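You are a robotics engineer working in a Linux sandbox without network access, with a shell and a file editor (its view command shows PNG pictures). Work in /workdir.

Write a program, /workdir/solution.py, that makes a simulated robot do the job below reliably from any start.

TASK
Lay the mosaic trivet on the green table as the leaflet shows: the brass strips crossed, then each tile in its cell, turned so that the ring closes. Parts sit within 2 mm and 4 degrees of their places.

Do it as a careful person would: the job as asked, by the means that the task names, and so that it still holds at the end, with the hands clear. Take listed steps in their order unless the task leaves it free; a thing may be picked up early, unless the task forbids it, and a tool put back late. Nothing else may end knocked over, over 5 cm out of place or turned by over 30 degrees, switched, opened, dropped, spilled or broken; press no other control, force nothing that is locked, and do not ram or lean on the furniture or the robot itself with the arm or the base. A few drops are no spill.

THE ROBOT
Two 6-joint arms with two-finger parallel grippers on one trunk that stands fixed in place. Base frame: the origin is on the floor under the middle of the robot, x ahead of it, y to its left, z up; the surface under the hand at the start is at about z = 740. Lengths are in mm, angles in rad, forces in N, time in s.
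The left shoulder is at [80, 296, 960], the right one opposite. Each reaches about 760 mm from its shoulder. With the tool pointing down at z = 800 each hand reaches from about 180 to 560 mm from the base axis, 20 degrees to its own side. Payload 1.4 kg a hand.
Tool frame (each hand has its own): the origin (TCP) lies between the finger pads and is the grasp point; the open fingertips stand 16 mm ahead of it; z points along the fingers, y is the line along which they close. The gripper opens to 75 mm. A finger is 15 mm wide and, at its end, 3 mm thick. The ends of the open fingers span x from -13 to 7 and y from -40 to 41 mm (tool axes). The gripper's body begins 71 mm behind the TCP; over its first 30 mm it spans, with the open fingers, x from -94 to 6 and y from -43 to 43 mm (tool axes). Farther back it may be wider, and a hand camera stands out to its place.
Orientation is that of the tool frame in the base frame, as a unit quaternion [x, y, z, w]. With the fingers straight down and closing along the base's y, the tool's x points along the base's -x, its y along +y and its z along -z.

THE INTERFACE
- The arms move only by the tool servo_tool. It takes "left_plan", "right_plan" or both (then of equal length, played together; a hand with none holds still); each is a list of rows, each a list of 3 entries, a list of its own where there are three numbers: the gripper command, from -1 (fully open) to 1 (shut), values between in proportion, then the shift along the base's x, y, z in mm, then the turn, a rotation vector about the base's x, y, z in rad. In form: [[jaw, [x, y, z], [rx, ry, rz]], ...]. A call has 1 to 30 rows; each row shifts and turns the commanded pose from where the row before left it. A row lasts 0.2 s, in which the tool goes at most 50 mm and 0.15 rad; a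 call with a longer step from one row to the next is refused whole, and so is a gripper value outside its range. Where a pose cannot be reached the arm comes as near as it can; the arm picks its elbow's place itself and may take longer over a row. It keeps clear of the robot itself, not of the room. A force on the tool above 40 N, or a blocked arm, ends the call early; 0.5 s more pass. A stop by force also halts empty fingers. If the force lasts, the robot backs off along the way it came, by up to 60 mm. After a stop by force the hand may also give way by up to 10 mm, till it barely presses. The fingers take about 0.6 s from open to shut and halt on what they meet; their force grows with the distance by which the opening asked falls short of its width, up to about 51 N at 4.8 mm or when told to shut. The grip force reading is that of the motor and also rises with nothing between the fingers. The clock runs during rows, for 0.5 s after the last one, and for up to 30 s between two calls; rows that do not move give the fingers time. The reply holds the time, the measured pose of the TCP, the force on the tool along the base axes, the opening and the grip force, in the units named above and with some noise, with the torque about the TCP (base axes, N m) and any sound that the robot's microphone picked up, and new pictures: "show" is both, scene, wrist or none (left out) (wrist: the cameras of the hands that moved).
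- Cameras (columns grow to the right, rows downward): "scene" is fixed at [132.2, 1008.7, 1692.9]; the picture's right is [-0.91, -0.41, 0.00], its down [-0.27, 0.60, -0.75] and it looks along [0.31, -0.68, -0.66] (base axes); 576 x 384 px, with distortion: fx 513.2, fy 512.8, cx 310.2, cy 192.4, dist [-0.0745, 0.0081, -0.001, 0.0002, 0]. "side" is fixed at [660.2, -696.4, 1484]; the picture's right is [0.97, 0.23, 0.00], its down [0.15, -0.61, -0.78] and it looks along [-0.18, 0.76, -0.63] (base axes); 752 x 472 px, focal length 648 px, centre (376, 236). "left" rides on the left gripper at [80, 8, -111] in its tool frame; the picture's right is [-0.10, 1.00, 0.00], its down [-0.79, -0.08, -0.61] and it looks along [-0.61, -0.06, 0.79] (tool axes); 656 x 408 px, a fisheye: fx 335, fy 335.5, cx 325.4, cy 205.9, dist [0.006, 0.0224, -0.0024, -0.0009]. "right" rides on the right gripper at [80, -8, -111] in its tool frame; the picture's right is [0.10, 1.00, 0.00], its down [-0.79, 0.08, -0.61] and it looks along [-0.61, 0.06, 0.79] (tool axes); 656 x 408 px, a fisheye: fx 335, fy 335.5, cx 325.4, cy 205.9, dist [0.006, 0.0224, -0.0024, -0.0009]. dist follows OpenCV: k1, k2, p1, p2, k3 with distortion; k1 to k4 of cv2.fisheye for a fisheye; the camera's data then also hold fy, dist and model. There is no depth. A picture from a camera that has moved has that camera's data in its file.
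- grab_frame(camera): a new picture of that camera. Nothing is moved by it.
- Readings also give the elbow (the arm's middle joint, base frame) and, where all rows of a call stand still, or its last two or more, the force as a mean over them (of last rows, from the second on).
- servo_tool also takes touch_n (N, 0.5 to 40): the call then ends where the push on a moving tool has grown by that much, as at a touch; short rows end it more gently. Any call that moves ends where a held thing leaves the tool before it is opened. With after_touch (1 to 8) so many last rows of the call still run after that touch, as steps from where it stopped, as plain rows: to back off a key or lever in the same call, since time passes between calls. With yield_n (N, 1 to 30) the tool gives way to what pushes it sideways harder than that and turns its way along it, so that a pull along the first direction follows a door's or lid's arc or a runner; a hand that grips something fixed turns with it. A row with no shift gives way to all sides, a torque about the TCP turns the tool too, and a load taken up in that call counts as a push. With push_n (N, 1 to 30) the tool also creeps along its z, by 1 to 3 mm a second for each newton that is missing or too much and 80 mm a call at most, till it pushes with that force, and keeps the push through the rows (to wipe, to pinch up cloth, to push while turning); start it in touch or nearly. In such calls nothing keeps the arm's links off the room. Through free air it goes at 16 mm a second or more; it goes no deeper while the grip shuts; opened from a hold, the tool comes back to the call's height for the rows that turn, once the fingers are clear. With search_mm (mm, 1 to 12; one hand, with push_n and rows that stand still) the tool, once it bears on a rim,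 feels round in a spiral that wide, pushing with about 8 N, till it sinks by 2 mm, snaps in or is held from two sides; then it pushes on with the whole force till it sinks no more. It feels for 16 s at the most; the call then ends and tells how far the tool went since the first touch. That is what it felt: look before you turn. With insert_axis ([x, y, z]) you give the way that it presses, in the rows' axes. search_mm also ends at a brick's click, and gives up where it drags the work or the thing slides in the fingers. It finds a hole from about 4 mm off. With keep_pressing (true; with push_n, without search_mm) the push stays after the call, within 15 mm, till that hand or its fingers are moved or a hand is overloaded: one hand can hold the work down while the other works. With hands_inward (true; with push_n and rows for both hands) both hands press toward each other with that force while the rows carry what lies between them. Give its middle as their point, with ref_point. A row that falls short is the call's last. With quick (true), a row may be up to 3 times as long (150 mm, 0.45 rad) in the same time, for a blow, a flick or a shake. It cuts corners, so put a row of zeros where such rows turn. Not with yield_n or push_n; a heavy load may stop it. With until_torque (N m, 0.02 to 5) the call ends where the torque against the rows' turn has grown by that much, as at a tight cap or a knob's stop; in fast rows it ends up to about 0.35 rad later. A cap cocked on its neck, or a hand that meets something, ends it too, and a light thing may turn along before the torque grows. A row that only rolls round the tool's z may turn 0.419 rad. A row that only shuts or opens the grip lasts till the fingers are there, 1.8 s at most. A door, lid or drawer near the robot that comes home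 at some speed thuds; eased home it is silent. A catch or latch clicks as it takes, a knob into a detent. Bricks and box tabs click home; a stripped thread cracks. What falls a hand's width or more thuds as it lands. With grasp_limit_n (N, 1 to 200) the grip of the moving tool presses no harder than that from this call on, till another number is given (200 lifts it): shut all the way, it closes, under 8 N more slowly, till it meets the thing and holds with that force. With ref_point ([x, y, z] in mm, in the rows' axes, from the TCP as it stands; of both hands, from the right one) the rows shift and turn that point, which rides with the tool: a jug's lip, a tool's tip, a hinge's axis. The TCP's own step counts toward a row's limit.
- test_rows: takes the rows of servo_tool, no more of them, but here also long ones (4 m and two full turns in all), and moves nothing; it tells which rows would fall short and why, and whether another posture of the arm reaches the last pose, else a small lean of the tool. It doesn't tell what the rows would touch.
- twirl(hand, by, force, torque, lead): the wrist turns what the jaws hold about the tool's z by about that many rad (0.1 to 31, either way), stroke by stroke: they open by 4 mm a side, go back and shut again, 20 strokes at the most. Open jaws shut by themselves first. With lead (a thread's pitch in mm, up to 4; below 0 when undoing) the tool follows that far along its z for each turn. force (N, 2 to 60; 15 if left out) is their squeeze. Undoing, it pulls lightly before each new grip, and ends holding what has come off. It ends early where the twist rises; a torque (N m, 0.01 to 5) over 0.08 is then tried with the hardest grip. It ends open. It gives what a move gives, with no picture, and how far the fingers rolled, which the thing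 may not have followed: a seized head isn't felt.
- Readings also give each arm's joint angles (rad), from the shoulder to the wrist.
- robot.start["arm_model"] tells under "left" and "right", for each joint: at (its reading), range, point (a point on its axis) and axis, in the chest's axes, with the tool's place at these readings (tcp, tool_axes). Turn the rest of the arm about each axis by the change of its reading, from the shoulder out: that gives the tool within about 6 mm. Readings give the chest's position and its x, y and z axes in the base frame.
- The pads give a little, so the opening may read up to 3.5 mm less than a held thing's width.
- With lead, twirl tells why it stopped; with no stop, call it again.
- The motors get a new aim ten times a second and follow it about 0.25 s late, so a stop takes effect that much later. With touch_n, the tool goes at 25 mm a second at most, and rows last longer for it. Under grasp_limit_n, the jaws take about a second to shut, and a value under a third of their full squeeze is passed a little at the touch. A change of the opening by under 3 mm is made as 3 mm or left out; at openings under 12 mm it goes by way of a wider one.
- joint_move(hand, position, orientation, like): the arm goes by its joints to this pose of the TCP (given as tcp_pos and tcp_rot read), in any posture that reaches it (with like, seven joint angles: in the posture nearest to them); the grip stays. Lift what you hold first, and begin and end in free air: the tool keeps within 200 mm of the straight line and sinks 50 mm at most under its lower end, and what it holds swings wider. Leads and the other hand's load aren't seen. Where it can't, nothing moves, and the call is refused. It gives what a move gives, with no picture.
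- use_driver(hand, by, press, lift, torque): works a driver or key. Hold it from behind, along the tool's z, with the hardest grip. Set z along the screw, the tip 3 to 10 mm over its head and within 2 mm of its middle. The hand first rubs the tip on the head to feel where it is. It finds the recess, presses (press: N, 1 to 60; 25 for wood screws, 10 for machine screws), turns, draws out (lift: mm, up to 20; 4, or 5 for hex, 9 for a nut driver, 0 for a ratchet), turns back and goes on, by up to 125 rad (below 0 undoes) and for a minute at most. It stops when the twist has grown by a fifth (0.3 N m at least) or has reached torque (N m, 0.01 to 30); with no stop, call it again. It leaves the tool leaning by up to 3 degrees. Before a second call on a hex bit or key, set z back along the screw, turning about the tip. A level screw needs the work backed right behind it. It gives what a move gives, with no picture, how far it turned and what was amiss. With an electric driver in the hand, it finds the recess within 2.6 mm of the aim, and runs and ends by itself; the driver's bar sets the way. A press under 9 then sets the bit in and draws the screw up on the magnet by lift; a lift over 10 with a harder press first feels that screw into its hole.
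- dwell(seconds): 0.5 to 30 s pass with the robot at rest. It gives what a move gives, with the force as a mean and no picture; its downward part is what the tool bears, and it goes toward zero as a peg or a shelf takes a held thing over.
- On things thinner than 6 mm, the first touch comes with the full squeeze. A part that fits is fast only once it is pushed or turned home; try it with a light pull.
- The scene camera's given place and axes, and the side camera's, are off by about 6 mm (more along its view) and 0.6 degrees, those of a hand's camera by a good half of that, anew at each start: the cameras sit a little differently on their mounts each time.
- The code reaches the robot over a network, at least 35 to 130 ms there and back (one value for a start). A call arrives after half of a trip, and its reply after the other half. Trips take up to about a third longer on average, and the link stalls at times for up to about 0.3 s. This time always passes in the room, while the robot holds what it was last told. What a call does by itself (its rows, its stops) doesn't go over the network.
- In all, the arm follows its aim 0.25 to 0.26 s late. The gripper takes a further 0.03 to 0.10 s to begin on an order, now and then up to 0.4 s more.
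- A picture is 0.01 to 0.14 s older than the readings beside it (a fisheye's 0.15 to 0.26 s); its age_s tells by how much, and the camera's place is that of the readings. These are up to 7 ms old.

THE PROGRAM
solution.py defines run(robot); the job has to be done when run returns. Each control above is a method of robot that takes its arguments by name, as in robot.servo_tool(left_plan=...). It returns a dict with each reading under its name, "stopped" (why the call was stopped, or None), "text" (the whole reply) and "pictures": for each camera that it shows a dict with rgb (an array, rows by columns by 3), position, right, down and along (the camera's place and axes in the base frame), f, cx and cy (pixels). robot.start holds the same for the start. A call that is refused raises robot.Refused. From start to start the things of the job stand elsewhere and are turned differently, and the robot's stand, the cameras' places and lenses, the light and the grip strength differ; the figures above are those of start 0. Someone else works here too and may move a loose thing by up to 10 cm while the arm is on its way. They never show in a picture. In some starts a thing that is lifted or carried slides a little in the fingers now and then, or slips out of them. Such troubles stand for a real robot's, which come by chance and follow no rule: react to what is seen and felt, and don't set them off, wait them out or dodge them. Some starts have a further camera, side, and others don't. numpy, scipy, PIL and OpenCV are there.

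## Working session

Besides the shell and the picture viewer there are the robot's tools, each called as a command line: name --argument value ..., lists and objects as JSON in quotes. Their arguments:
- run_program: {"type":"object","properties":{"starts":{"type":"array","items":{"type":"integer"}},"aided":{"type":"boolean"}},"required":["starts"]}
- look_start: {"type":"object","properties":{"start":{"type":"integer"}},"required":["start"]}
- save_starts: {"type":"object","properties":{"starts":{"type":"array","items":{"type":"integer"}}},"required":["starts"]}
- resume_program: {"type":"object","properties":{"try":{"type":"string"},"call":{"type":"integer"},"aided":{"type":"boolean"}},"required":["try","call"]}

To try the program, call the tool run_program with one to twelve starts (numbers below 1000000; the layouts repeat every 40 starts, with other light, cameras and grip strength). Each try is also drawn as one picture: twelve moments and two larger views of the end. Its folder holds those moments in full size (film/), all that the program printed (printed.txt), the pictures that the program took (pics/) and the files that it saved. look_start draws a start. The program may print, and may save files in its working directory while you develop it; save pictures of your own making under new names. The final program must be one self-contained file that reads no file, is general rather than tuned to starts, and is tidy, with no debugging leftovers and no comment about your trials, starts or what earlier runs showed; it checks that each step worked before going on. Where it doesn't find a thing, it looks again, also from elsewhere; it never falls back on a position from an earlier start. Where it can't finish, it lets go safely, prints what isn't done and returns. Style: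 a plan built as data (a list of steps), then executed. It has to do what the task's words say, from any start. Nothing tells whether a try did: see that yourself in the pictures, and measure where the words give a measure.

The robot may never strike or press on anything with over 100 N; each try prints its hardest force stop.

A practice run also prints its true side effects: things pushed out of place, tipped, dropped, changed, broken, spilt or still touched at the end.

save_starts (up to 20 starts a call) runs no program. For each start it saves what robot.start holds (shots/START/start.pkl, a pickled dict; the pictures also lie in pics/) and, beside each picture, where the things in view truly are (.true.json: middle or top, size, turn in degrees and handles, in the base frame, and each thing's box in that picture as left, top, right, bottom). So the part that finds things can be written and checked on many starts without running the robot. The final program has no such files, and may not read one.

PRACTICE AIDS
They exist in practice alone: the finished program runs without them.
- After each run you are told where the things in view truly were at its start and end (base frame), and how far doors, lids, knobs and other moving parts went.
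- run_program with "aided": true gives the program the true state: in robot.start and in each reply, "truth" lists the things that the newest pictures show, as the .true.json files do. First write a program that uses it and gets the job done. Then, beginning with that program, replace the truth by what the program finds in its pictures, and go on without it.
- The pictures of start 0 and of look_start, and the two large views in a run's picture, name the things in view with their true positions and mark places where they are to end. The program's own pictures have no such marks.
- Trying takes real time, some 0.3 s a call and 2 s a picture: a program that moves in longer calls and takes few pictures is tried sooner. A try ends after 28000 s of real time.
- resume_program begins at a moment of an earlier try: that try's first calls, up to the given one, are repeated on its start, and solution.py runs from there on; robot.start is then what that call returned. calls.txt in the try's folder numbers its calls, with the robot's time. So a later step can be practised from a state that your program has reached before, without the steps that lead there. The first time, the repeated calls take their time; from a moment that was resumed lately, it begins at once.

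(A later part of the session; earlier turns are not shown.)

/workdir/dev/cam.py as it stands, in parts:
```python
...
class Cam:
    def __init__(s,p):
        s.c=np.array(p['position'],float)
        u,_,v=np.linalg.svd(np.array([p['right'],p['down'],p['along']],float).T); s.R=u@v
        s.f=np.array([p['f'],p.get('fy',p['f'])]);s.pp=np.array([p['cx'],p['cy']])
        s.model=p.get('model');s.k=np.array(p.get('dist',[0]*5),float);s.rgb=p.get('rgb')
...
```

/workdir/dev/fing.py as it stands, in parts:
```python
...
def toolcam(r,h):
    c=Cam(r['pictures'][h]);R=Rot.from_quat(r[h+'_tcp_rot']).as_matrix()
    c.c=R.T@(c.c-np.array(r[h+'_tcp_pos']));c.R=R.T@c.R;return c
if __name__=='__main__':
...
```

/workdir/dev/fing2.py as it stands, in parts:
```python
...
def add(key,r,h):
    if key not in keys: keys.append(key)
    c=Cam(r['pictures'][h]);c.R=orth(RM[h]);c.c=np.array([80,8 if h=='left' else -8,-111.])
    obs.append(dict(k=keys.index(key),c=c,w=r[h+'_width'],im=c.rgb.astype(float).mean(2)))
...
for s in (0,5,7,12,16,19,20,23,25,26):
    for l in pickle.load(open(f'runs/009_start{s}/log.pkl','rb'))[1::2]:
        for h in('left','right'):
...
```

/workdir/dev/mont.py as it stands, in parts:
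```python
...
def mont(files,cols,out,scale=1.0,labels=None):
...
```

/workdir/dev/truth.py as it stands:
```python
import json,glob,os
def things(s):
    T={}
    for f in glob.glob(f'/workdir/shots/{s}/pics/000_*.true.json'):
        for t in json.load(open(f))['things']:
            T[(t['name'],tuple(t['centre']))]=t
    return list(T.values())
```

View /workdir/view/a.png

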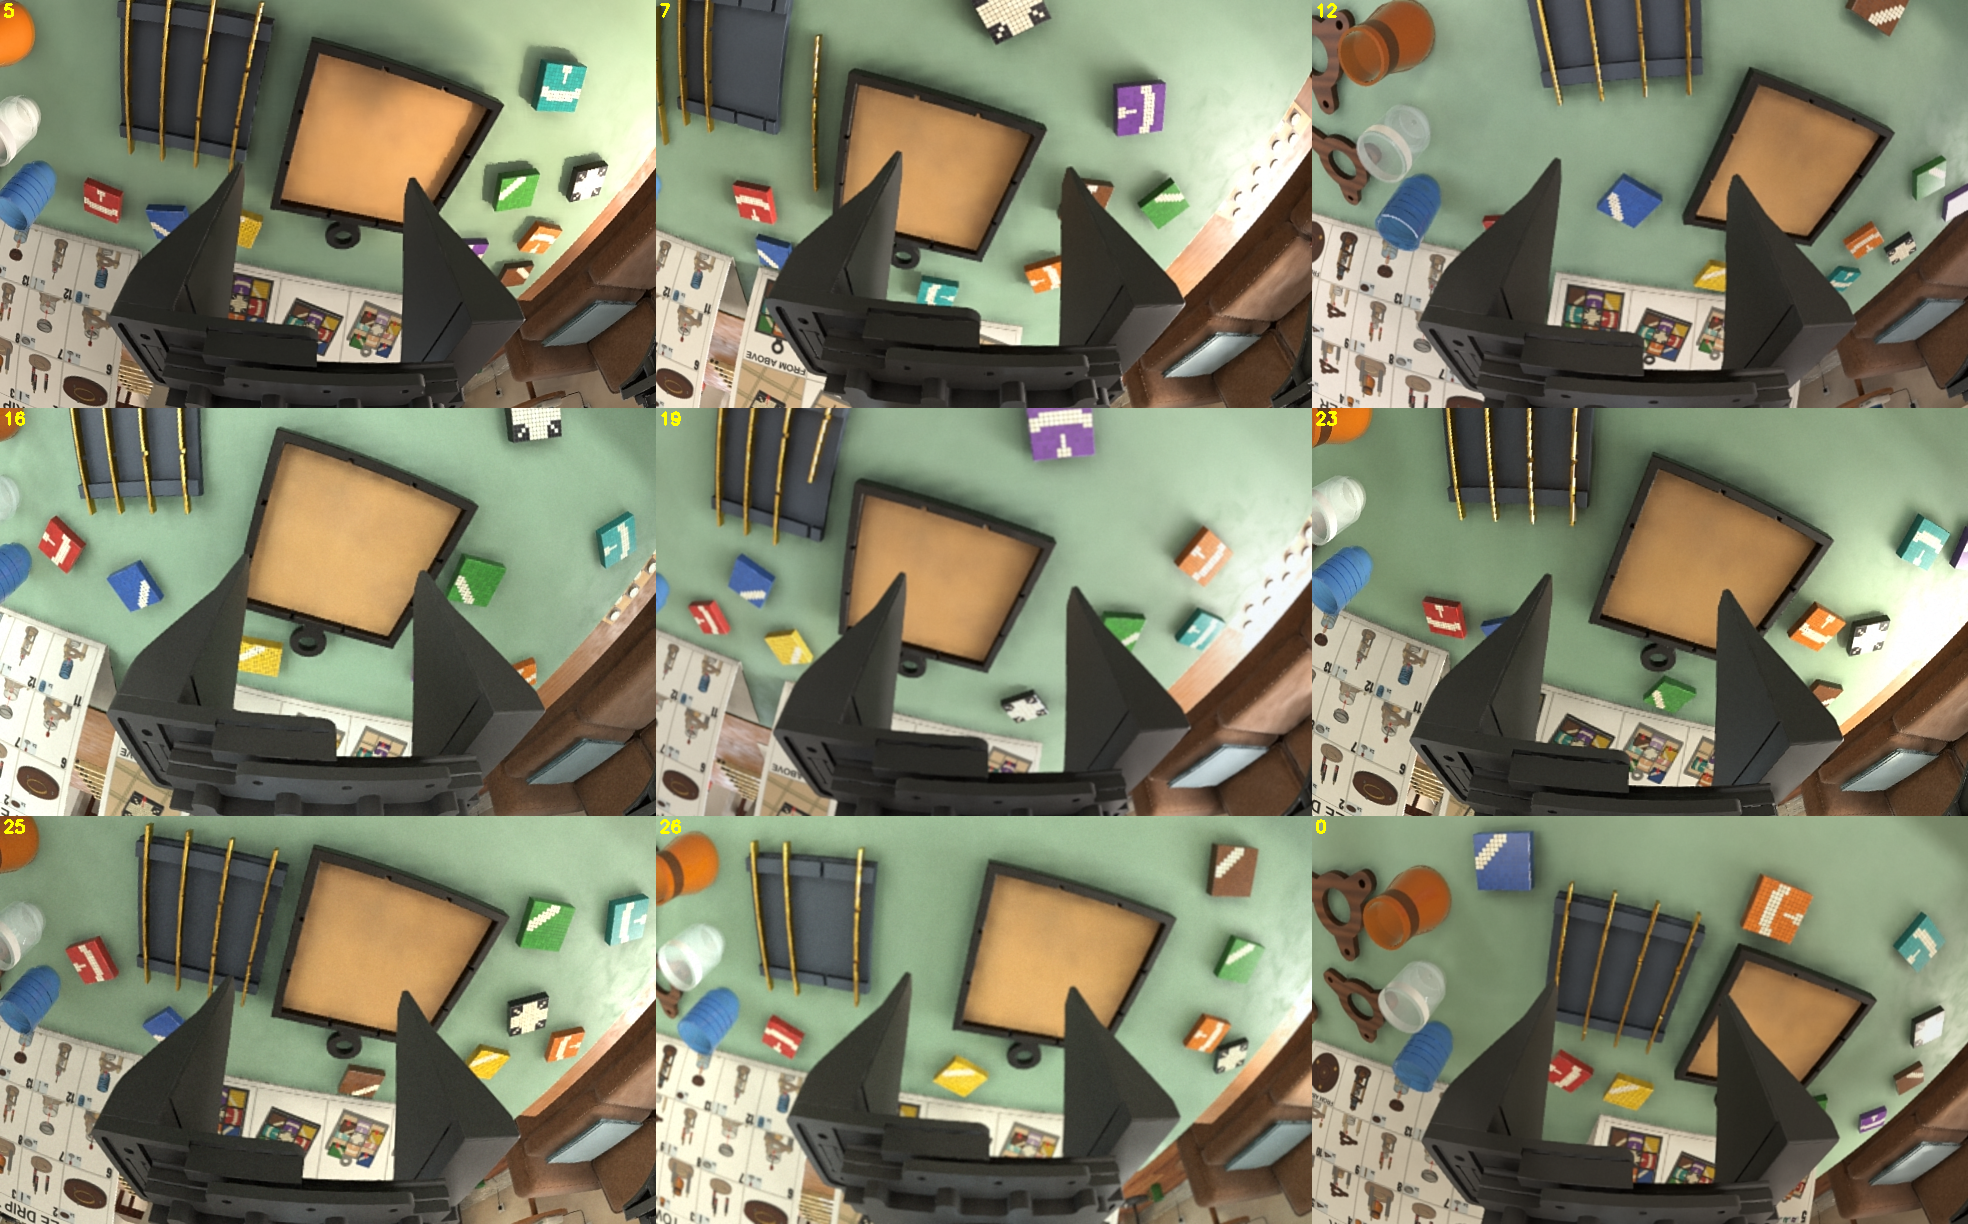

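```bash
cd /workdir; cat > src/p1_model.py <<'EOF'
"""Lay the mosaic trivet: cross the brass strips in the frame, then set the nine tiles.

The hand cameras do all the seeing. Models of the frame, the parts and the fingers are
fitted to the edges in their pictures, and the frame doubles as the target on which the
arms are calibrated. Lengths are in mm and angles in rad unless a name says otherwise.
"""
from collections import namedtuple
from itertools import product

import cv2
import numpy as np
from scipy import ndimage
from scipy.spatial.transform import Rotation

# ---------------------------------------------------------------------------- the job

# Places are given in the frame's axes: origin in the middle of the cork, x to the handle.
PITCH = 54.0
CORK_HEIGHT = 12.0
WALL_HEIGHT = 10.0
WALL_INNER, WALL_OUTER = 80.0, 89.0
HANDLE_MIDDLE, HANDLE_RADIUS = 114.0, 24.0
TILE_HALF = np.array([25.0, 25.0, 6.5])
STRIP_HALF = np.array([83.5, 1.5, 5.0])
STONE = 49.0 / 13

# The white stones of each pattern; the top row lies toward the tile's x, the left toward its y.
PATTERNS = {
    "centre": ("....#####....", ".#..#####..#.", "..#.#####.#..", "...#######...",
               "#############", "#############", "#############", "#############",
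               "#############", "...#######...", "..#.#####.#..", ".#..#####..#.",
               "....#####...."),
    "edge": (".............", ".............", ".............", "..#########..",
             "#############", "#############", "##.........##", ".............",
             "......#......", "......#......", "......#......", ".....###.....",
             ".....###....."),
    "corner": (".............", ".............", ".............", ".............",
               ".............", "##...........", "###..........", "####.........",
               ".####........", "..####.......", "...####......", "....####.....",
               ".....###....."),
}
CELLS = {"centre": (0, 0), "edge": (1, 0), "corner": (1, -1)}

# Each tile's pattern, the quarter turns that take it to its cell, and its colour.
TILES = {
    "black": ("centre", 0, (48, 48, 52)),
    "orange": ("edge", 0, (215, 115, 45)),
    "red": ("edge", 1, (185, 55, 50)),
    "purple": ("edge", 2, (110, 65, 145)),
    "teal": ("edge", 3, (50, 150, 150)),
    "green": ("corner", 0, (75, 150, 65)),
    "blue": ("corner", 1, (70, 100, 175)),
    "yellow": ("corner", 2, (215, 180, 55)),
    "brown": ("corner", 3, (112, 72, 52)),
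}
TABLE_COLOUR = np.array([140.0, 165.0, 135.0])

# ---------------------------------------------------------------------------- poses

UP = np.array([0.0, 0.0, 1.0])


def turn(vector):
    return cv2.Rodrigues(np.asarray(vector, float))[0]


def turn_vector(matrix):
    return Rotation.from_matrix(matrix).as_rotvec()


def pose(place=(0, 0, 0), axes=np.eye(3)):
    result = np.eye(4)
    result[:3, :3], result[:3, 3] = axes, place
    return result


def spin(angle, axis=UP):
    return pose(axes=turn(np.multiply(axis, angle)))


def inverse(frame):
    return pose(-frame[:3, :3].T @ frame[:3, 3], frame[:3, :3].T)


def apply(frame, points):
    return np.asarray(points, float) @ frame[:3, :3].T + frame[:3, 3]


def stepped(frame, step):
    """The pose after a shift and a turn in its own axes."""
    return frame @ pose(step[:3], turn(step[3:]))


def step_between(first, second):
    relative = inverse(first) @ second
    return np.r_[relative[:3, 3], turn_vector(relative[:3, :3])]


def world_step(first, second):
    """The shift and the turn, in the base's axes, from one pose to another."""
    return np.r_[second[:3, 3] - first[:3, 3], turn_vector(second[:3, :3] @ first[:3, :3].T)]


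def heading(frame):
    return np.arctan2(frame[1, 0], frame[0, 0])


def unit(vectors):
    return vectors / np.maximum(np.linalg.norm(vectors, axis=-1, keepdims=True), 1e-9)


def squared_up(axes):
    left, _, right = np.linalg.svd(np.asarray(axes, float))
    return left @ right


def spread(shift, tilt, yaw, height=None):
    """Covariance of a pose in its own axes, from standard deviations in mm and degrees."""
    turns = np.radians([tilt, tilt, yaw])
    return np.diag(np.r_[shift, shift, shift if height is None else height, turns] ** 2)


def in_axes(covariance, axes):
    """A pose's covariance, rewritten for other axes (the columns of the given matrix)."""
    both = np.kron(np.eye(2), axes)
    return both.T @ covariance @ both


# ---------------------------------------------------------------------------- outlines

# Points on edges, each with the edge's direction, a direction to the side that the named
# look belongs to, and a weight.
Edges = namedtuple("Edges", "points along inward looks weights")


def edge_line(start, end, inward, look, count, weight=1.0):
    start, end = np.asarray(start, float), np.asarray(end, float)
    share = (np.arange(count)[:, None] + 0.5) / count
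    return Edges(start + (end - start) * share, np.tile(unit(end - start), (count, 1)),
                 np.tile(inward, (count, 1)), np.full(count, look), np.full(count, weight))


def joined(edge_sets):
    return Edges(*(np.concatenate(field) for field in zip(*edge_sets)))


def chosen(edges, keep):
    return Edges(*(field[keep] for field in edges))


def carried(edges, frame):
    axes = frame[:3, :3].T
    return edges._replace(points=apply(frame, edges.points), along=edges.along @ axes,
                          inward=edges.inward @ axes)


def box_outline(half, eye, look, counts, chamfer, weights=(1, 1, 1)):
    """The silhouette, seen from eye, of a box whose top edges are chamfered."""
    lines = []
    axes = np.eye(3)
    for axis, first, second in product(range(3), (-1, 1), (-1, 1)):
        faces = [axes[(axis + 1) % 3] * first, axes[(axis + 2) % 3] * second]
        middle = (faces[0] + faces[1]) * half
        facing = [face @ (eye - middle) for face in faces]
        if (facing[0] > 0) == (facing[1] > 0):
            continue
        seen, hidden = faces if facing[0] > 0 else faces[::-1]
        if middle[2] > 0:
            middle = middle - chamfer * (seen if sum(facing) > 0 else hidden)
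        reach = axes[axis] * (half[axis] - 0.7)
        lines.append(edge_line(middle - reach, middle + reach, -hidden, look, counts[axis],
                               weights[axis]))
    return joined(lines)


def stones(pattern):
    return np.array([[stone == "#" for stone in row] for row in PATTERNS[pattern]])


def pattern_edges(pattern):
    """The borders between white and coloured stones."""
    white = stones(pattern)
    lines = []
    for (row, column), (down, right) in product(np.argwhere(white), ((0, 1), (1, 0), (0, -1), (-1, 0))):
        if 0 <= row + down < 13 and 0 <= column + right < 13 and not white[row + down, column + right]:
            middle = np.array([(6 - row - down / 2) * STONE, (6 - column - right / 2) * STONE, TILE_HALF[2]])
            reach = np.array([right, -down, 0]) * STONE / 2
            lines.append(edge_line(middle - reach, middle + reach, (down, right, 0), "white", 1))
    return joined(lines)


PATTERN_EDGES = {pattern: pattern_edges(pattern) for pattern in PATTERNS}


def hidden_by(boxes, eye, points):
    """Which points lie behind any of the boxes (pose, half size), as seen from eye."""
    hidden = np.zeros(len(points), bool)
    for frame, half in boxes:
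        local = inverse(frame)
        start = apply(local, eye)
        way = apply(local, points) - start + 1e-9
        low, high = (-half - start) / way, (half - start) / way
        enter, leave = np.minimum(low, high).max(1), np.maximum(low, high).min(1)
        hidden |= (enter < leave) & (leave > 0) & (enter < 1 - 1.0 / np.linalg.norm(way, axis=1))
    return hidden


class Tile:
    half = TILE_HALF

    def __init__(self, colour):
        self.name = f"{colour} tile"
        self.colour = colour
        self.pattern, quarters, _ = TILES[colour]
        cell = np.multiply(CELLS[self.pattern], PITCH)
        self.home = spin(quarters * np.pi / 2) @ pose((*cell, TILE_HALF[2]))
        self.pose = None
        self.seat = None

    def edges(self, eye):
        look = "dark" if self.colour == "black" else self.colour
        outline = box_outline(self.half, eye, look, (12, 12, 3), 0.6)
        return joined([outline, PATTERN_EDGES[self.pattern]]) if eye[2] > self.half[2] else outline


class Strip:
    """A brass strip. Its x runs along it and its z points to the notched side."""
    half = STRIP_HALF
    name = "brass strip"

    def __init__(self, where):
        self.pose = where
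        self.seat = None
        self.notch_evidence = 0.0

    def edges(self, eye):
        return box_outline(self.half, eye, "brass", (36, 2, 3), 0.8, (1, 3, 2))


class Frame:
    """The trivet's frame, with whatever has been seated in it."""
    wall_half = np.array([(WALL_OUTER - WALL_INNER) / 2, WALL_OUTER, WALL_HEIGHT / 2])
    walls = [spin(quarter * np.pi / 2) @ pose(((WALL_OUTER + WALL_INNER) / 2, 0, WALL_HEIGHT / 2))
             for quarter in range(4)]

    def __init__(self):
        self.pose = None
        self.parts = []

    def boxes(self):
        return ([(wall, self.wall_half) for wall in self.walls]
                + [(part.seat, part.half) for part in self.parts])

    def edges(self, eye):
        found = []
        for wall in self.walls:
            edges = box_outline(self.wall_half, apply(inverse(wall), eye), "dark", (0, 44, 0), 0.9)
            outer, sideways = edges.points[:, 0] > 0, np.abs(edges.points[:, 1])
            at_handle = (wall is self.walls[0]) & (sideways < HANDLE_RADIUS)
            keep = np.where(outer, (edges.points[:, 2] > 0) & ~at_handle,
                            (sideways < WALL_INNER - 3) & (np.abs(sideways - PITCH / 2) > 4))
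            found.append(carried(chosen(edges, keep), wall))
        found += [carried(PATTERN_EDGES[part.pattern], part.seat)
                  for part in self.parts if isinstance(part, Tile)]
        edges = joined(found)
        return chosen(edges, ~hidden_by(self.boxes(), eye, edges.points))


class Fingers:
    """The two fingers in the tool's axes. Corners are given for a finger whose pad is at y = 0."""
    tip_inner, tip_outer, tip_far = (6.3, 0, 16), (6.3, 2.6, 16), (-5.3, 0, 16)
    waist, shoulder, heel = (6.3, 7.45, -11.3), (6.4, 23.7, -50.6), (-54.8, 1.8, -39.5)

    def __init__(self, width):
        self.width = width

    def mirrored(self, points):
        one = np.asarray(points, float) + (0, self.width / 2, 0)
        return one, one * (1, -1, 1)

    def edges(self, eye):
        one = joined([edge_line((6.3, 0.9, 15.8), (6.3, 1.9, 15.8), -UP, "dark", 1, 3.0),
                      edge_line(self.tip_outer, self.waist, (0, -1, 0), "dark", 12),
                      chosen(edge_line(self.waist, self.shoulder, (0, -1, 0), "dark", 16), slice(1, 13)),
                      chosen(edge_line(self.tip_far, self.heel, (0, 1, 0), "dark", 24), slice(1, 20))])
        one = carried(one, pose((0, self.width / 2, 0)))
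        return joined([one, carried(one, np.diag([1.0, -1.0, 1.0, 1.0]))])

    def hulls(self):
        """Convex pieces that together cover the fingers and the gripper's body."""
        tip = [self.tip_inner, self.tip_outer, self.tip_far, self.waist, (6.3, 0, -11), (-30, 0, -11)]
        root = [self.waist, (6.3, 0, -11), (-30, 0, -11), self.shoulder, (7, 26, -62), (7, 0, -62),
                (-75, 0, -62)]
        body = list(product((-94, 8), np.linspace(-60, 60, 9), (-100, -59)))
        return [*self.mirrored(tip), *self.mirrored(root), np.array(body)]

EOF
cat > src/p2_vision.py <<'EOF'

# ---------------------------------------------------------------------------- pictures

def sample(image, pixels):
    """Bilinear values of an image at an array of pixel positions."""
    flat = pixels.reshape(-1, pixels.shape[-2], 2).astype(np.float32)
    values = cv2.remap(image, flat, None, cv2.INTER_LINEAR, borderMode=cv2.BORDER_CONSTANT)
    return values.reshape(pixels.shape[:-1] + image.shape[2:])


def chroma(colours):
    logs = np.log(np.asarray(colours, np.float32) + 15)
    return logs - logs.mean(-1, keepdims=True)


class View:
    """A picture from a hand's fisheye camera, with the camera's pose and its colours evened out."""

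    def __init__(self, picture, eye):
        self.eye = eye
        self.focal = np.array([picture["f"], picture["fy"]])
        self.centre = np.array([picture["cx"], picture["cy"]])
        self.lens = np.r_[np.asarray(picture["dist"], float)[::-1], 1.0]
        rgb = np.asarray(picture["rgb"], np.float32)
        self.rgb = rgb * (TABLE_COLOUR / self.table_colour(rgb)).astype(np.float32)
        self.clear = np.zeros(rgb.shape[:2], np.float32)
        self.clear[2:-2, 2:-2] = 1
        self.cache = {}

    @staticmethod
    def table_colour(rgb):
        pixels = rgb[::4, ::4].reshape(-1, 3)
        red, green, blue = pixels.T
        table = ((green > 1.03 * red) & (green < 1.35 * red) & (green > 1.05 * blue)
                 & (green < 1.5 * blue) & (green > 75) & (green < 235))
        return np.median(pixels[table], 0) if table.sum() > 150 else TABLE_COLOUR

    def pixels(self, local):
        """Where points given in the camera's axes appear."""
        radius = np.hypot(local[..., 0], local[..., 1]) + 1e-9
        angle = np.minimum(np.arctan2(radius, local[..., 2]), 1.5)
        scale = angle * np.polyval(self.lens, angle * angle) / radius
        return local[..., :2] * scale[..., None] * self.focal + self.centre

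    def project(self, points):
        return self.pixels(apply(inverse(self.eye), points))

    def mask_hand(self, mount, width):
        covered = np.zeros(self.clear.shape, np.uint8)
        for hull in Fingers(width).hulls():
            between = (hull[:, None] + hull[None]).reshape(-1, 3) / 2
            corners = np.round(self.pixels(apply(inverse(mount), between))).astype(np.int32)
            cv2.fillConvexPoly(covered, cv2.convexHull(corners), 1)
        self.clear[cv2.dilate(covered, np.ones((7, 7), np.uint8)) > 0] = 0

    def look(self, name, blur=0.0):
        """An image that is higher where the picture has the named look, in units of a clear step."""
        if (name, blur) not in self.cache:
            self.cache[name, blur] = (cv2.GaussianBlur(self.look(name), (0, 0), blur) if blur
                                      else self.sharp_look(name).astype(np.float32))
        return self.cache[name, blur]

    def sharp_look(self, name):
        if name == "dark":
            return -np.log(self.rgb.max(2) + 25) / 0.35
        if name == "white":
            return np.log(self.rgb.min(2) + 25) / 0.35
        if name == "brass":
            red, green, blue = np.moveaxis(chroma(self.rgb), 2, 0)
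            return (np.minimum(red, green) - blue) / 0.25
        return -np.linalg.norm(chroma(self.rgb) - chroma(TILES[name][2]), axis=2) / 0.2

    def steps(self, looks, pixels, normals, blur):
        """How much more the inner side of each edge point has its look than the outer, from -1 to 1."""
        reach = normals * (0.7 + blur)
        result = np.zeros(pixels.shape[:-1])
        for name in np.unique(looks):
            mine = looks == name
            image, at = self.look(name, blur), pixels[..., mine, :]
            result[..., mine] = sample(image, at + reach[mine]) - sample(image, at - reach[mine])
        return np.tanh(result) * (sample(self.clear, pixels + reach) * sample(self.clear, pixels - reach) > 0.99)


# ---------------------------------------------------------------------------- fitting

# A fitted pose, what the picture tells about it (an inverse covariance), the share of the
# visible outline that was met by edges, and the share of the outline that was visible.
Fit = namedtuple("Fit", "pose information support visible")
Outline = namedtuple("Outline", "edges pixels normals slopes")


def outline(view, body, where, boxes):
    """The body's edges as they would appear, with each point's motion across its edge."""
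    local = inverse(view.eye) @ where
    edges = body.edges(inverse(local)[:3, 3])
    edges = chosen(edges, ~hidden_by(boxes, view.eye[:3, 3], apply(where, edges.points)))
    pixels = view.pixels(apply(local, edges.points))
    motion = np.stack([view.pixels(apply(local, edges.points + 0.1 * axis)) - pixels
                       for axis in np.eye(3)], 2) / 0.1
    normals = unit(np.einsum("nij,nj->ni", motion, edges.along))[:, ::-1] * (1, -1)
    across = np.einsum("ni,nij->nj", normals, motion)
    side = np.where((across * edges.inward).sum(1) < 0, -1.0, 1.0)[:, None]
    across *= side
    return Outline(edges, pixels, normals * side, np.c_[across, np.cross(edges.points, across)])


def search(view, body, where, covariance, boxes):
    """The pose near the given one whose outline best parts the looks, found from coarse to fine."""
    edges, pixels, normals, slopes = outline(view, body, where, boxes)
    size = np.array(view.clear.shape[::-1])
    near = np.flatnonzero((np.abs(pixels - size / 2) < size / 2 + 30).all(1))
    if len(near) < 6:
        return where
    near = near[::1 + len(near) // 160]
    edges, normals, slopes = chosen(edges, near), normals[near], slopes[near]
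    metric = slopes.T @ slopes / len(near)
    wander = np.sqrt(np.trace(metric @ covariance))
    blurs = [blur for blur in (4.0, 2.0, 1.0) if blur < wander / 2] or [1.0]
    prior = np.linalg.inv(covariance)
    local = inverse(view.eye) @ where
    random = np.random.default_rng(0)
    steps = random.normal(size=(int(np.clip(80 * wander, 200, 1200)), 6)) @ np.linalg.cholesky(covariance).T
    steps[0] = 0
    for blur, stride in product(blurs, (1.0, 0.5)):
        turns = local[:3, :3] @ Rotation.from_rotvec(steps[:, 3:]).as_matrix()
        points = edges.points @ turns.transpose(0, 2, 1) + apply(local, steps[:, :3])[:, None]
        score = view.steps(edges.looks, view.pixels(points), normals, blur) @ edges.weights
        score = score / edges.weights.sum() - 0.004 * np.einsum("ki,ij,kj->k", steps, prior, steps)
        best = steps[np.argsort(-score)[:10]]
        scatter = np.linalg.cholesky(np.linalg.inv(4 * prior + metric / (0.6 * blur * stride) ** 2))
        steps = np.vstack([best, np.repeat(best, 20, 0) + random.normal(size=(200, 6)) @ scatter.T])
    return stepped(where, best[0])


def nearest_edges(view, shape, reach):
    """For each outline point: how far inward the picture's edge lies, and whether there is one."""
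    offsets = np.arange(-reach - 2.5, reach + 2.6, 0.5)
    line = shape.pixels[:, None] + offsets[:, None] * shape.normals[:, None]
    along = shape.normals[:, None, ::-1] * (1, -1)
    profile = np.mean([sample(view.rgb, line + side * along) for side in (-1, 0, 1)], 0)
    slope = ndimage.gaussian_filter1d(profile, 1.3, axis=1, order=1)
    strength = np.sqrt(slope ** 2 @ (0.3, 0.5, 0.2))[:, 4:-4]
    offsets, line = offsets[5:-5], line[:, 5:-5]
    before, peak, after = strength[:, :-2], strength[:, 1:-1], strength[:, 2:]
    agrees = view.steps(shape.edges.looks, line.swapaxes(0, 1), shape.normals, 0.5).T
    merit = ((peak >= before) & (peak > after) & (peak > 1.5) & (agrees > 0.05)) * (
        np.sqrt(peak) * (0.3 + agrees) * np.exp(-0.5 * (offsets / reach) ** 2))
    at = np.arange(len(merit)), merit.argmax(1)
    bend = np.minimum(before[at] - 2 * peak[at] + after[at], -1e-6)
    return offsets[at[1]] + np.clip(0.25 * (before[at] - after[at]) / bend, -0.5, 0.5), merit[at] > 0


def fit(view, body, expected, covariance, boxes=(), start=None):
    """Fit a body's pose to a picture, given where it is expected and how surely."""
    where = search(view, body, expected, covariance, boxes) if start is None else start
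    prior = np.linalg.inv(covariance)
    for reach in (3.0, 2.0, 1.5, 1.5):
        shape = outline(view, body, where, boxes)
        visible = (sample(view.clear, shape.pixels[None])[0] > 0.99) if len(shape.pixels) else np.zeros(0)
        if visible.sum() < 6:
            return Fit(expected, np.zeros((6, 6)), 0.0, 0.0)
        offsets, found = nearest_edges(view, shape, reach)
        # Blur widens whatever is bright, so each look gets an unknown common offset.
        widening = shape.edges.looks[:, None] == np.unique(shape.edges.looks)
        slopes = np.c_[shape.slopes, widening]
        weights = shape.edges.weights * found / 0.3 ** 2 / max(1.0, found.sum() / 40)
        stiffness = np.eye(slopes.shape[1]) / 0.3 ** 2
        stiffness[:6, :6] = prior
        pull = np.r_[prior @ step_between(where, expected), np.zeros(widening.shape[1])]
        errors = offsets
        for _ in range(4):
            weighted = slopes.T * weights / (1 + (errors / (0.35 * reach)) ** 2)
            normal = weighted @ slopes + stiffness
            step = np.linalg.solve(normal, weighted @ offsets + pull)
            errors = offsets - slopes @ step
        where = stepped(where, step[:6])
    information = np.linalg.inv(np.linalg.inv(normal)[:6, :6]) - prior
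    whole = len(body.edges(apply(inverse(where), view.eye[:3, 3])).points)
    return Fit(where, information, (found & (np.abs(errors) < 0.8))[visible].mean(), visible.sum() / whole)

EOF
cat > dev/lib.py <<'EOF'
import sys,pickle,time,glob,os
sys.path.insert(0,'/workdir/dev')
from mont import *
import truth
for _f in sorted(glob.glob('/workdir/src/p[0-9]*.py')): exec(compile(open(_f).read(),_f,'exec'))
np.set_printoptions(suppress=True,linewidth=200,precision=2)
def load(run): return pickle.load(open(f'/workdir/runs/{run}/log.pkl','rb'))
def overlay(view,body,where,boxes=(),im=None,z=2):
    if im is None: im=cv2.resize(np.clip(view.rgb[...,::-1]*(0.6+0.4*view.clear[...,None]),0,255).astype(np.uint8),None,fx=z,fy=z,interpolation=cv2.INTER_CUBIC)
    sh=outline(view,body,where,boxes)
    if not len(sh.pixels): return im
    o,f=nearest_edges(view,sh,1.5)
    for p,oo,ff in zip(sh.pixels,o,f):
        q=(p+.5)*z-.5
        if abs(q).max()<5000: cv2.circle(im,(int(q[0]*8),int(q[1]*8)),8,(255,255,0) if ff and abs(oo)<.9 else (255,0,255),-1,cv2.LINE_AA,3)
    return im
EOF
cat > dev/t.py <<'EOF'
from lib import *
V,keys,M=pickle.load(open('/workdir/dev/fing.pkl','rb'))
def tool(r,h): return pose(r[h+'_tcp_pos'],Rotation.from_quat(r[h+'_tcp_rot']).as_matrix())
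def eye(p): return pose(p['position'],squared_up(np.transpose([p['right'],p['down'],p['along']])))
ims=[]
for s in (0,5,7,23):
    log=load(f'009_start{s}')
    for h in('left','right'):
        m=M[keys.index((s,h))];print(s,h,m[:3]+[80,8 if h=='left' else -8,-111+.65])
        for l in log:
            r=l[2];p=r['pictures'][h];mount=inverse(tool(r,h))@eye(p)
            v=View(p,mount);t=time.time()
            f=fit(v,Fingers(r[h+'_width']),np.eye(4),spread(3.5,.3,.3))
            m2=inverse(f.pose)@mount
            print('   ',m2[:3,3],np.degrees(turn_vector(f.pose[:3,:3])),round(f.support,2),round(time.time()-t,2))
        v.mask_hand(m2,r[h+'_width']);ims.append(overlay(v,Fingers(r[h+'_width']),f.pose,z=1))
mont(ims[:4],2,'/workdir/view/a.png')
EOF
cd dev; python3 t.py
```

```text
0 left [  77.79    5.53 -108.28]
    [  77.81    5.91 -108.05] [-0.25 -0.16  0.21] 0.78 0.08
    [  77.73    5.36 -108.3 ] [-0.22 -0.3   0.32] 0.91 0.07
    [  77.74    5.66 -108.34] [-0.3  -0.3   0.26] 0.8 0.07
    [  77.76    5.44 -108.26] [-0.18 -0.2   0.26] 0.84 0.07
    [  77.85    5.52 -108.16] [-0.26 -0.23  0.26] 0.81 0.07
    [  77.74    5.18 -108.12] [-0.13 -0.11  0.35] 0.67 0.07
    [  77.7     5.69 -108.29] [-0.22 -0.34  0.18] 0.88 0.07
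0 right [  83.19   -8.96 -108.87]
    [  82.99   -9.06 -108.7 ] [-0.04  0.09 -0.06] 0.89 0.07
    [  82.97   -9.06 -108.75] [-0.08  0.1  -0.02] 0.89 0.07
    [  82.77   -9.25 -108.58] [0.07 0.04 0.06] 0.82 0.07
    [  82.9    -9.05 -108.77] [-0.09  0.11 -0.  ] 0.91 0.07
    [  82.95   -9.17 -108.79] [-0.07  0.1  -0.06] 0.86 0.07
    [  82.89   -9.14 -108.69] [-0.08  0.09  0.09] 0.92 0.07
    [  82.92   -9.2  -108.73] [-0.    0.13 -0.07] 0.95 0.07
5 left [  80.53    7.98 -107.61]
    [  80.36    7.85 -107.53] [ 0.1   0.17 -0.2 ] 0.94 0.07
    [  80.32    7.73 -107.81] [ 0.19  0.17 -0.12] 0.94 0.07
    [  80.5     7.64 -107.84] [ 0.2   0.19 -0.1 ] 0.92 0.07
    [  80.56    7.83 -107.68] [ 0.07  0.3  -0.14] 0.88 0.07
    [  80.22    7.87 -107.63] [ 0.23  0.23 -0.12] 0.84 0.07
    [  80.32    7.93 -107.58] [-0.01  0.18 -0.15] 0.9 0.07
    [  80.39    8.21 -107.58] [ 0.06  0.28 -0.26] 0.9 0.07
5 right [  82.59   -8.41 -110.86]
    [  82.37   -8.99 -110.59] [-0.01 -0.23  0.35] 0.86 0.07
    [  82.25   -8.5  -110.38] [-0.05 -0.37  0.15] 0.78 0.07
    [  82.24   -7.48 -110.3 ] [-0.42 -0.45 -0.15] 0.86 0.07
    [  82.54   -8.01 -110.24] [-0.35 -0.16  0.11] 0.85 0.07
    [  82.22   -8.02 -110.47] [-0.23 -0.35  0.04] 0.92 0.07
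    [  82.18   -8.1  -110.52] [-0.19 -0.36  0.02] 0.97 0.07
    [  82.76   -7.95 -110.15] [-0.36 -0.1  -0.02] 0.89 0.07
7 left [  76.88    9.08 -111.37]
    [  76.58    8.98 -111.04] [-0.24 -0.38  0.21] 0.86 0.07
    [  76.56    8.98 -111.09] [-0.23 -0.36  0.23] 0.92 0.07
    [  76.58    9.14 -111.2 ] [-0.28 -0.31  0.28] 0.92 0.07
    [  76.58    8.96 -111.14] [-0.21 -0.33  0.27] 0.92 0.07
    [  76.44    9.16 -111.23] [-0.24 -0.48  0.25] 0.76 0.07
    [  76.57    9.11 -111.11] [-0.29 -0.41  0.2 ] 0.84 0.07
    [  76.51    9.09 -111.06] [-0.36 -0.43  0.22] 0.93 0.07
7 right [  78.47   -9.16 -114.36]
    [  78.2    -9.18 -114.54] [-0.08 -0.35  0.19] 0.81 0.07
    [  78.24   -9.3  -114.16] [ 0.06 -0.31  0.24] 0.92 0.07
    [  78.19   -9.42 -114.06] [ 0.02 -0.37  0.28] 0.81 0.07
    [  78.36   -9.26 -113.95] [ 0.09 -0.26  0.33] 0.85 0.07
    [  78.24   -9.51 -113.9 ] [ 0.11 -0.29  0.24] 0.81 0.07
    [  78.26   -9.11 -114.21] [-0.06 -0.28  0.19] 0.91 0.07
    [  78.27   -9.21 -114.1 ] [-0.   -0.37  0.3 ] 0.94 0.07
23 left [  84.78    7.19 -114.22]
    [  84.26    7.25 -113.7 ] [ 0.24 -0.11 -0.16] 0.89 0.07
    [  84.59    6.8  -114.36] [ 0.23 -0.09 -0.04] 0.86 0.07
    [  84.49    6.9  -114.27] [ 0.34 -0.09 -0.03] 0.95 0.07
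    [  84.68    6.55 -114.04] [ 0.34 -0.02  0.02] 0.9 0.07
    [  84.5     6.85 -114.06] [0.27 0.03 0.07] 0.85 0.07
    [  84.56    6.52 -114.17] [0.25 0.01 0.06] 0.89 0.07
    [  84.63    7.25 -114.2 ] [ 0.13 -0.03 -0.12] 0.9 0.07
23 right [  81.58   -7.99 -105.49]
    [  81.12   -7.61 -104.88] [-0.07 -0.14 -0.03] 0.83 0.07
    [  81.32   -8.78 -105.6 ] [ 0.2  -0.09  0.45] 0.75 0.07
    [  81.3    -7.53 -105.  ] [-0.08 -0.18  0.02] 0.89 0.07
    [  81.29   -7.71 -105.18] [-0.08 -0.16  0.06] 0.91 0.07
    [  81.25   -7.72 -104.97] [-0.14 -0.08  0.07] 0.9 0.07
    [  81.21   -7.94 -105.1 ] [-0.09 -0.11  0.11] 0.88 0.07
    [  81.24   -7.79 -105.  ] [-0.07 -0.02  0.12] 0.8 0.07
```

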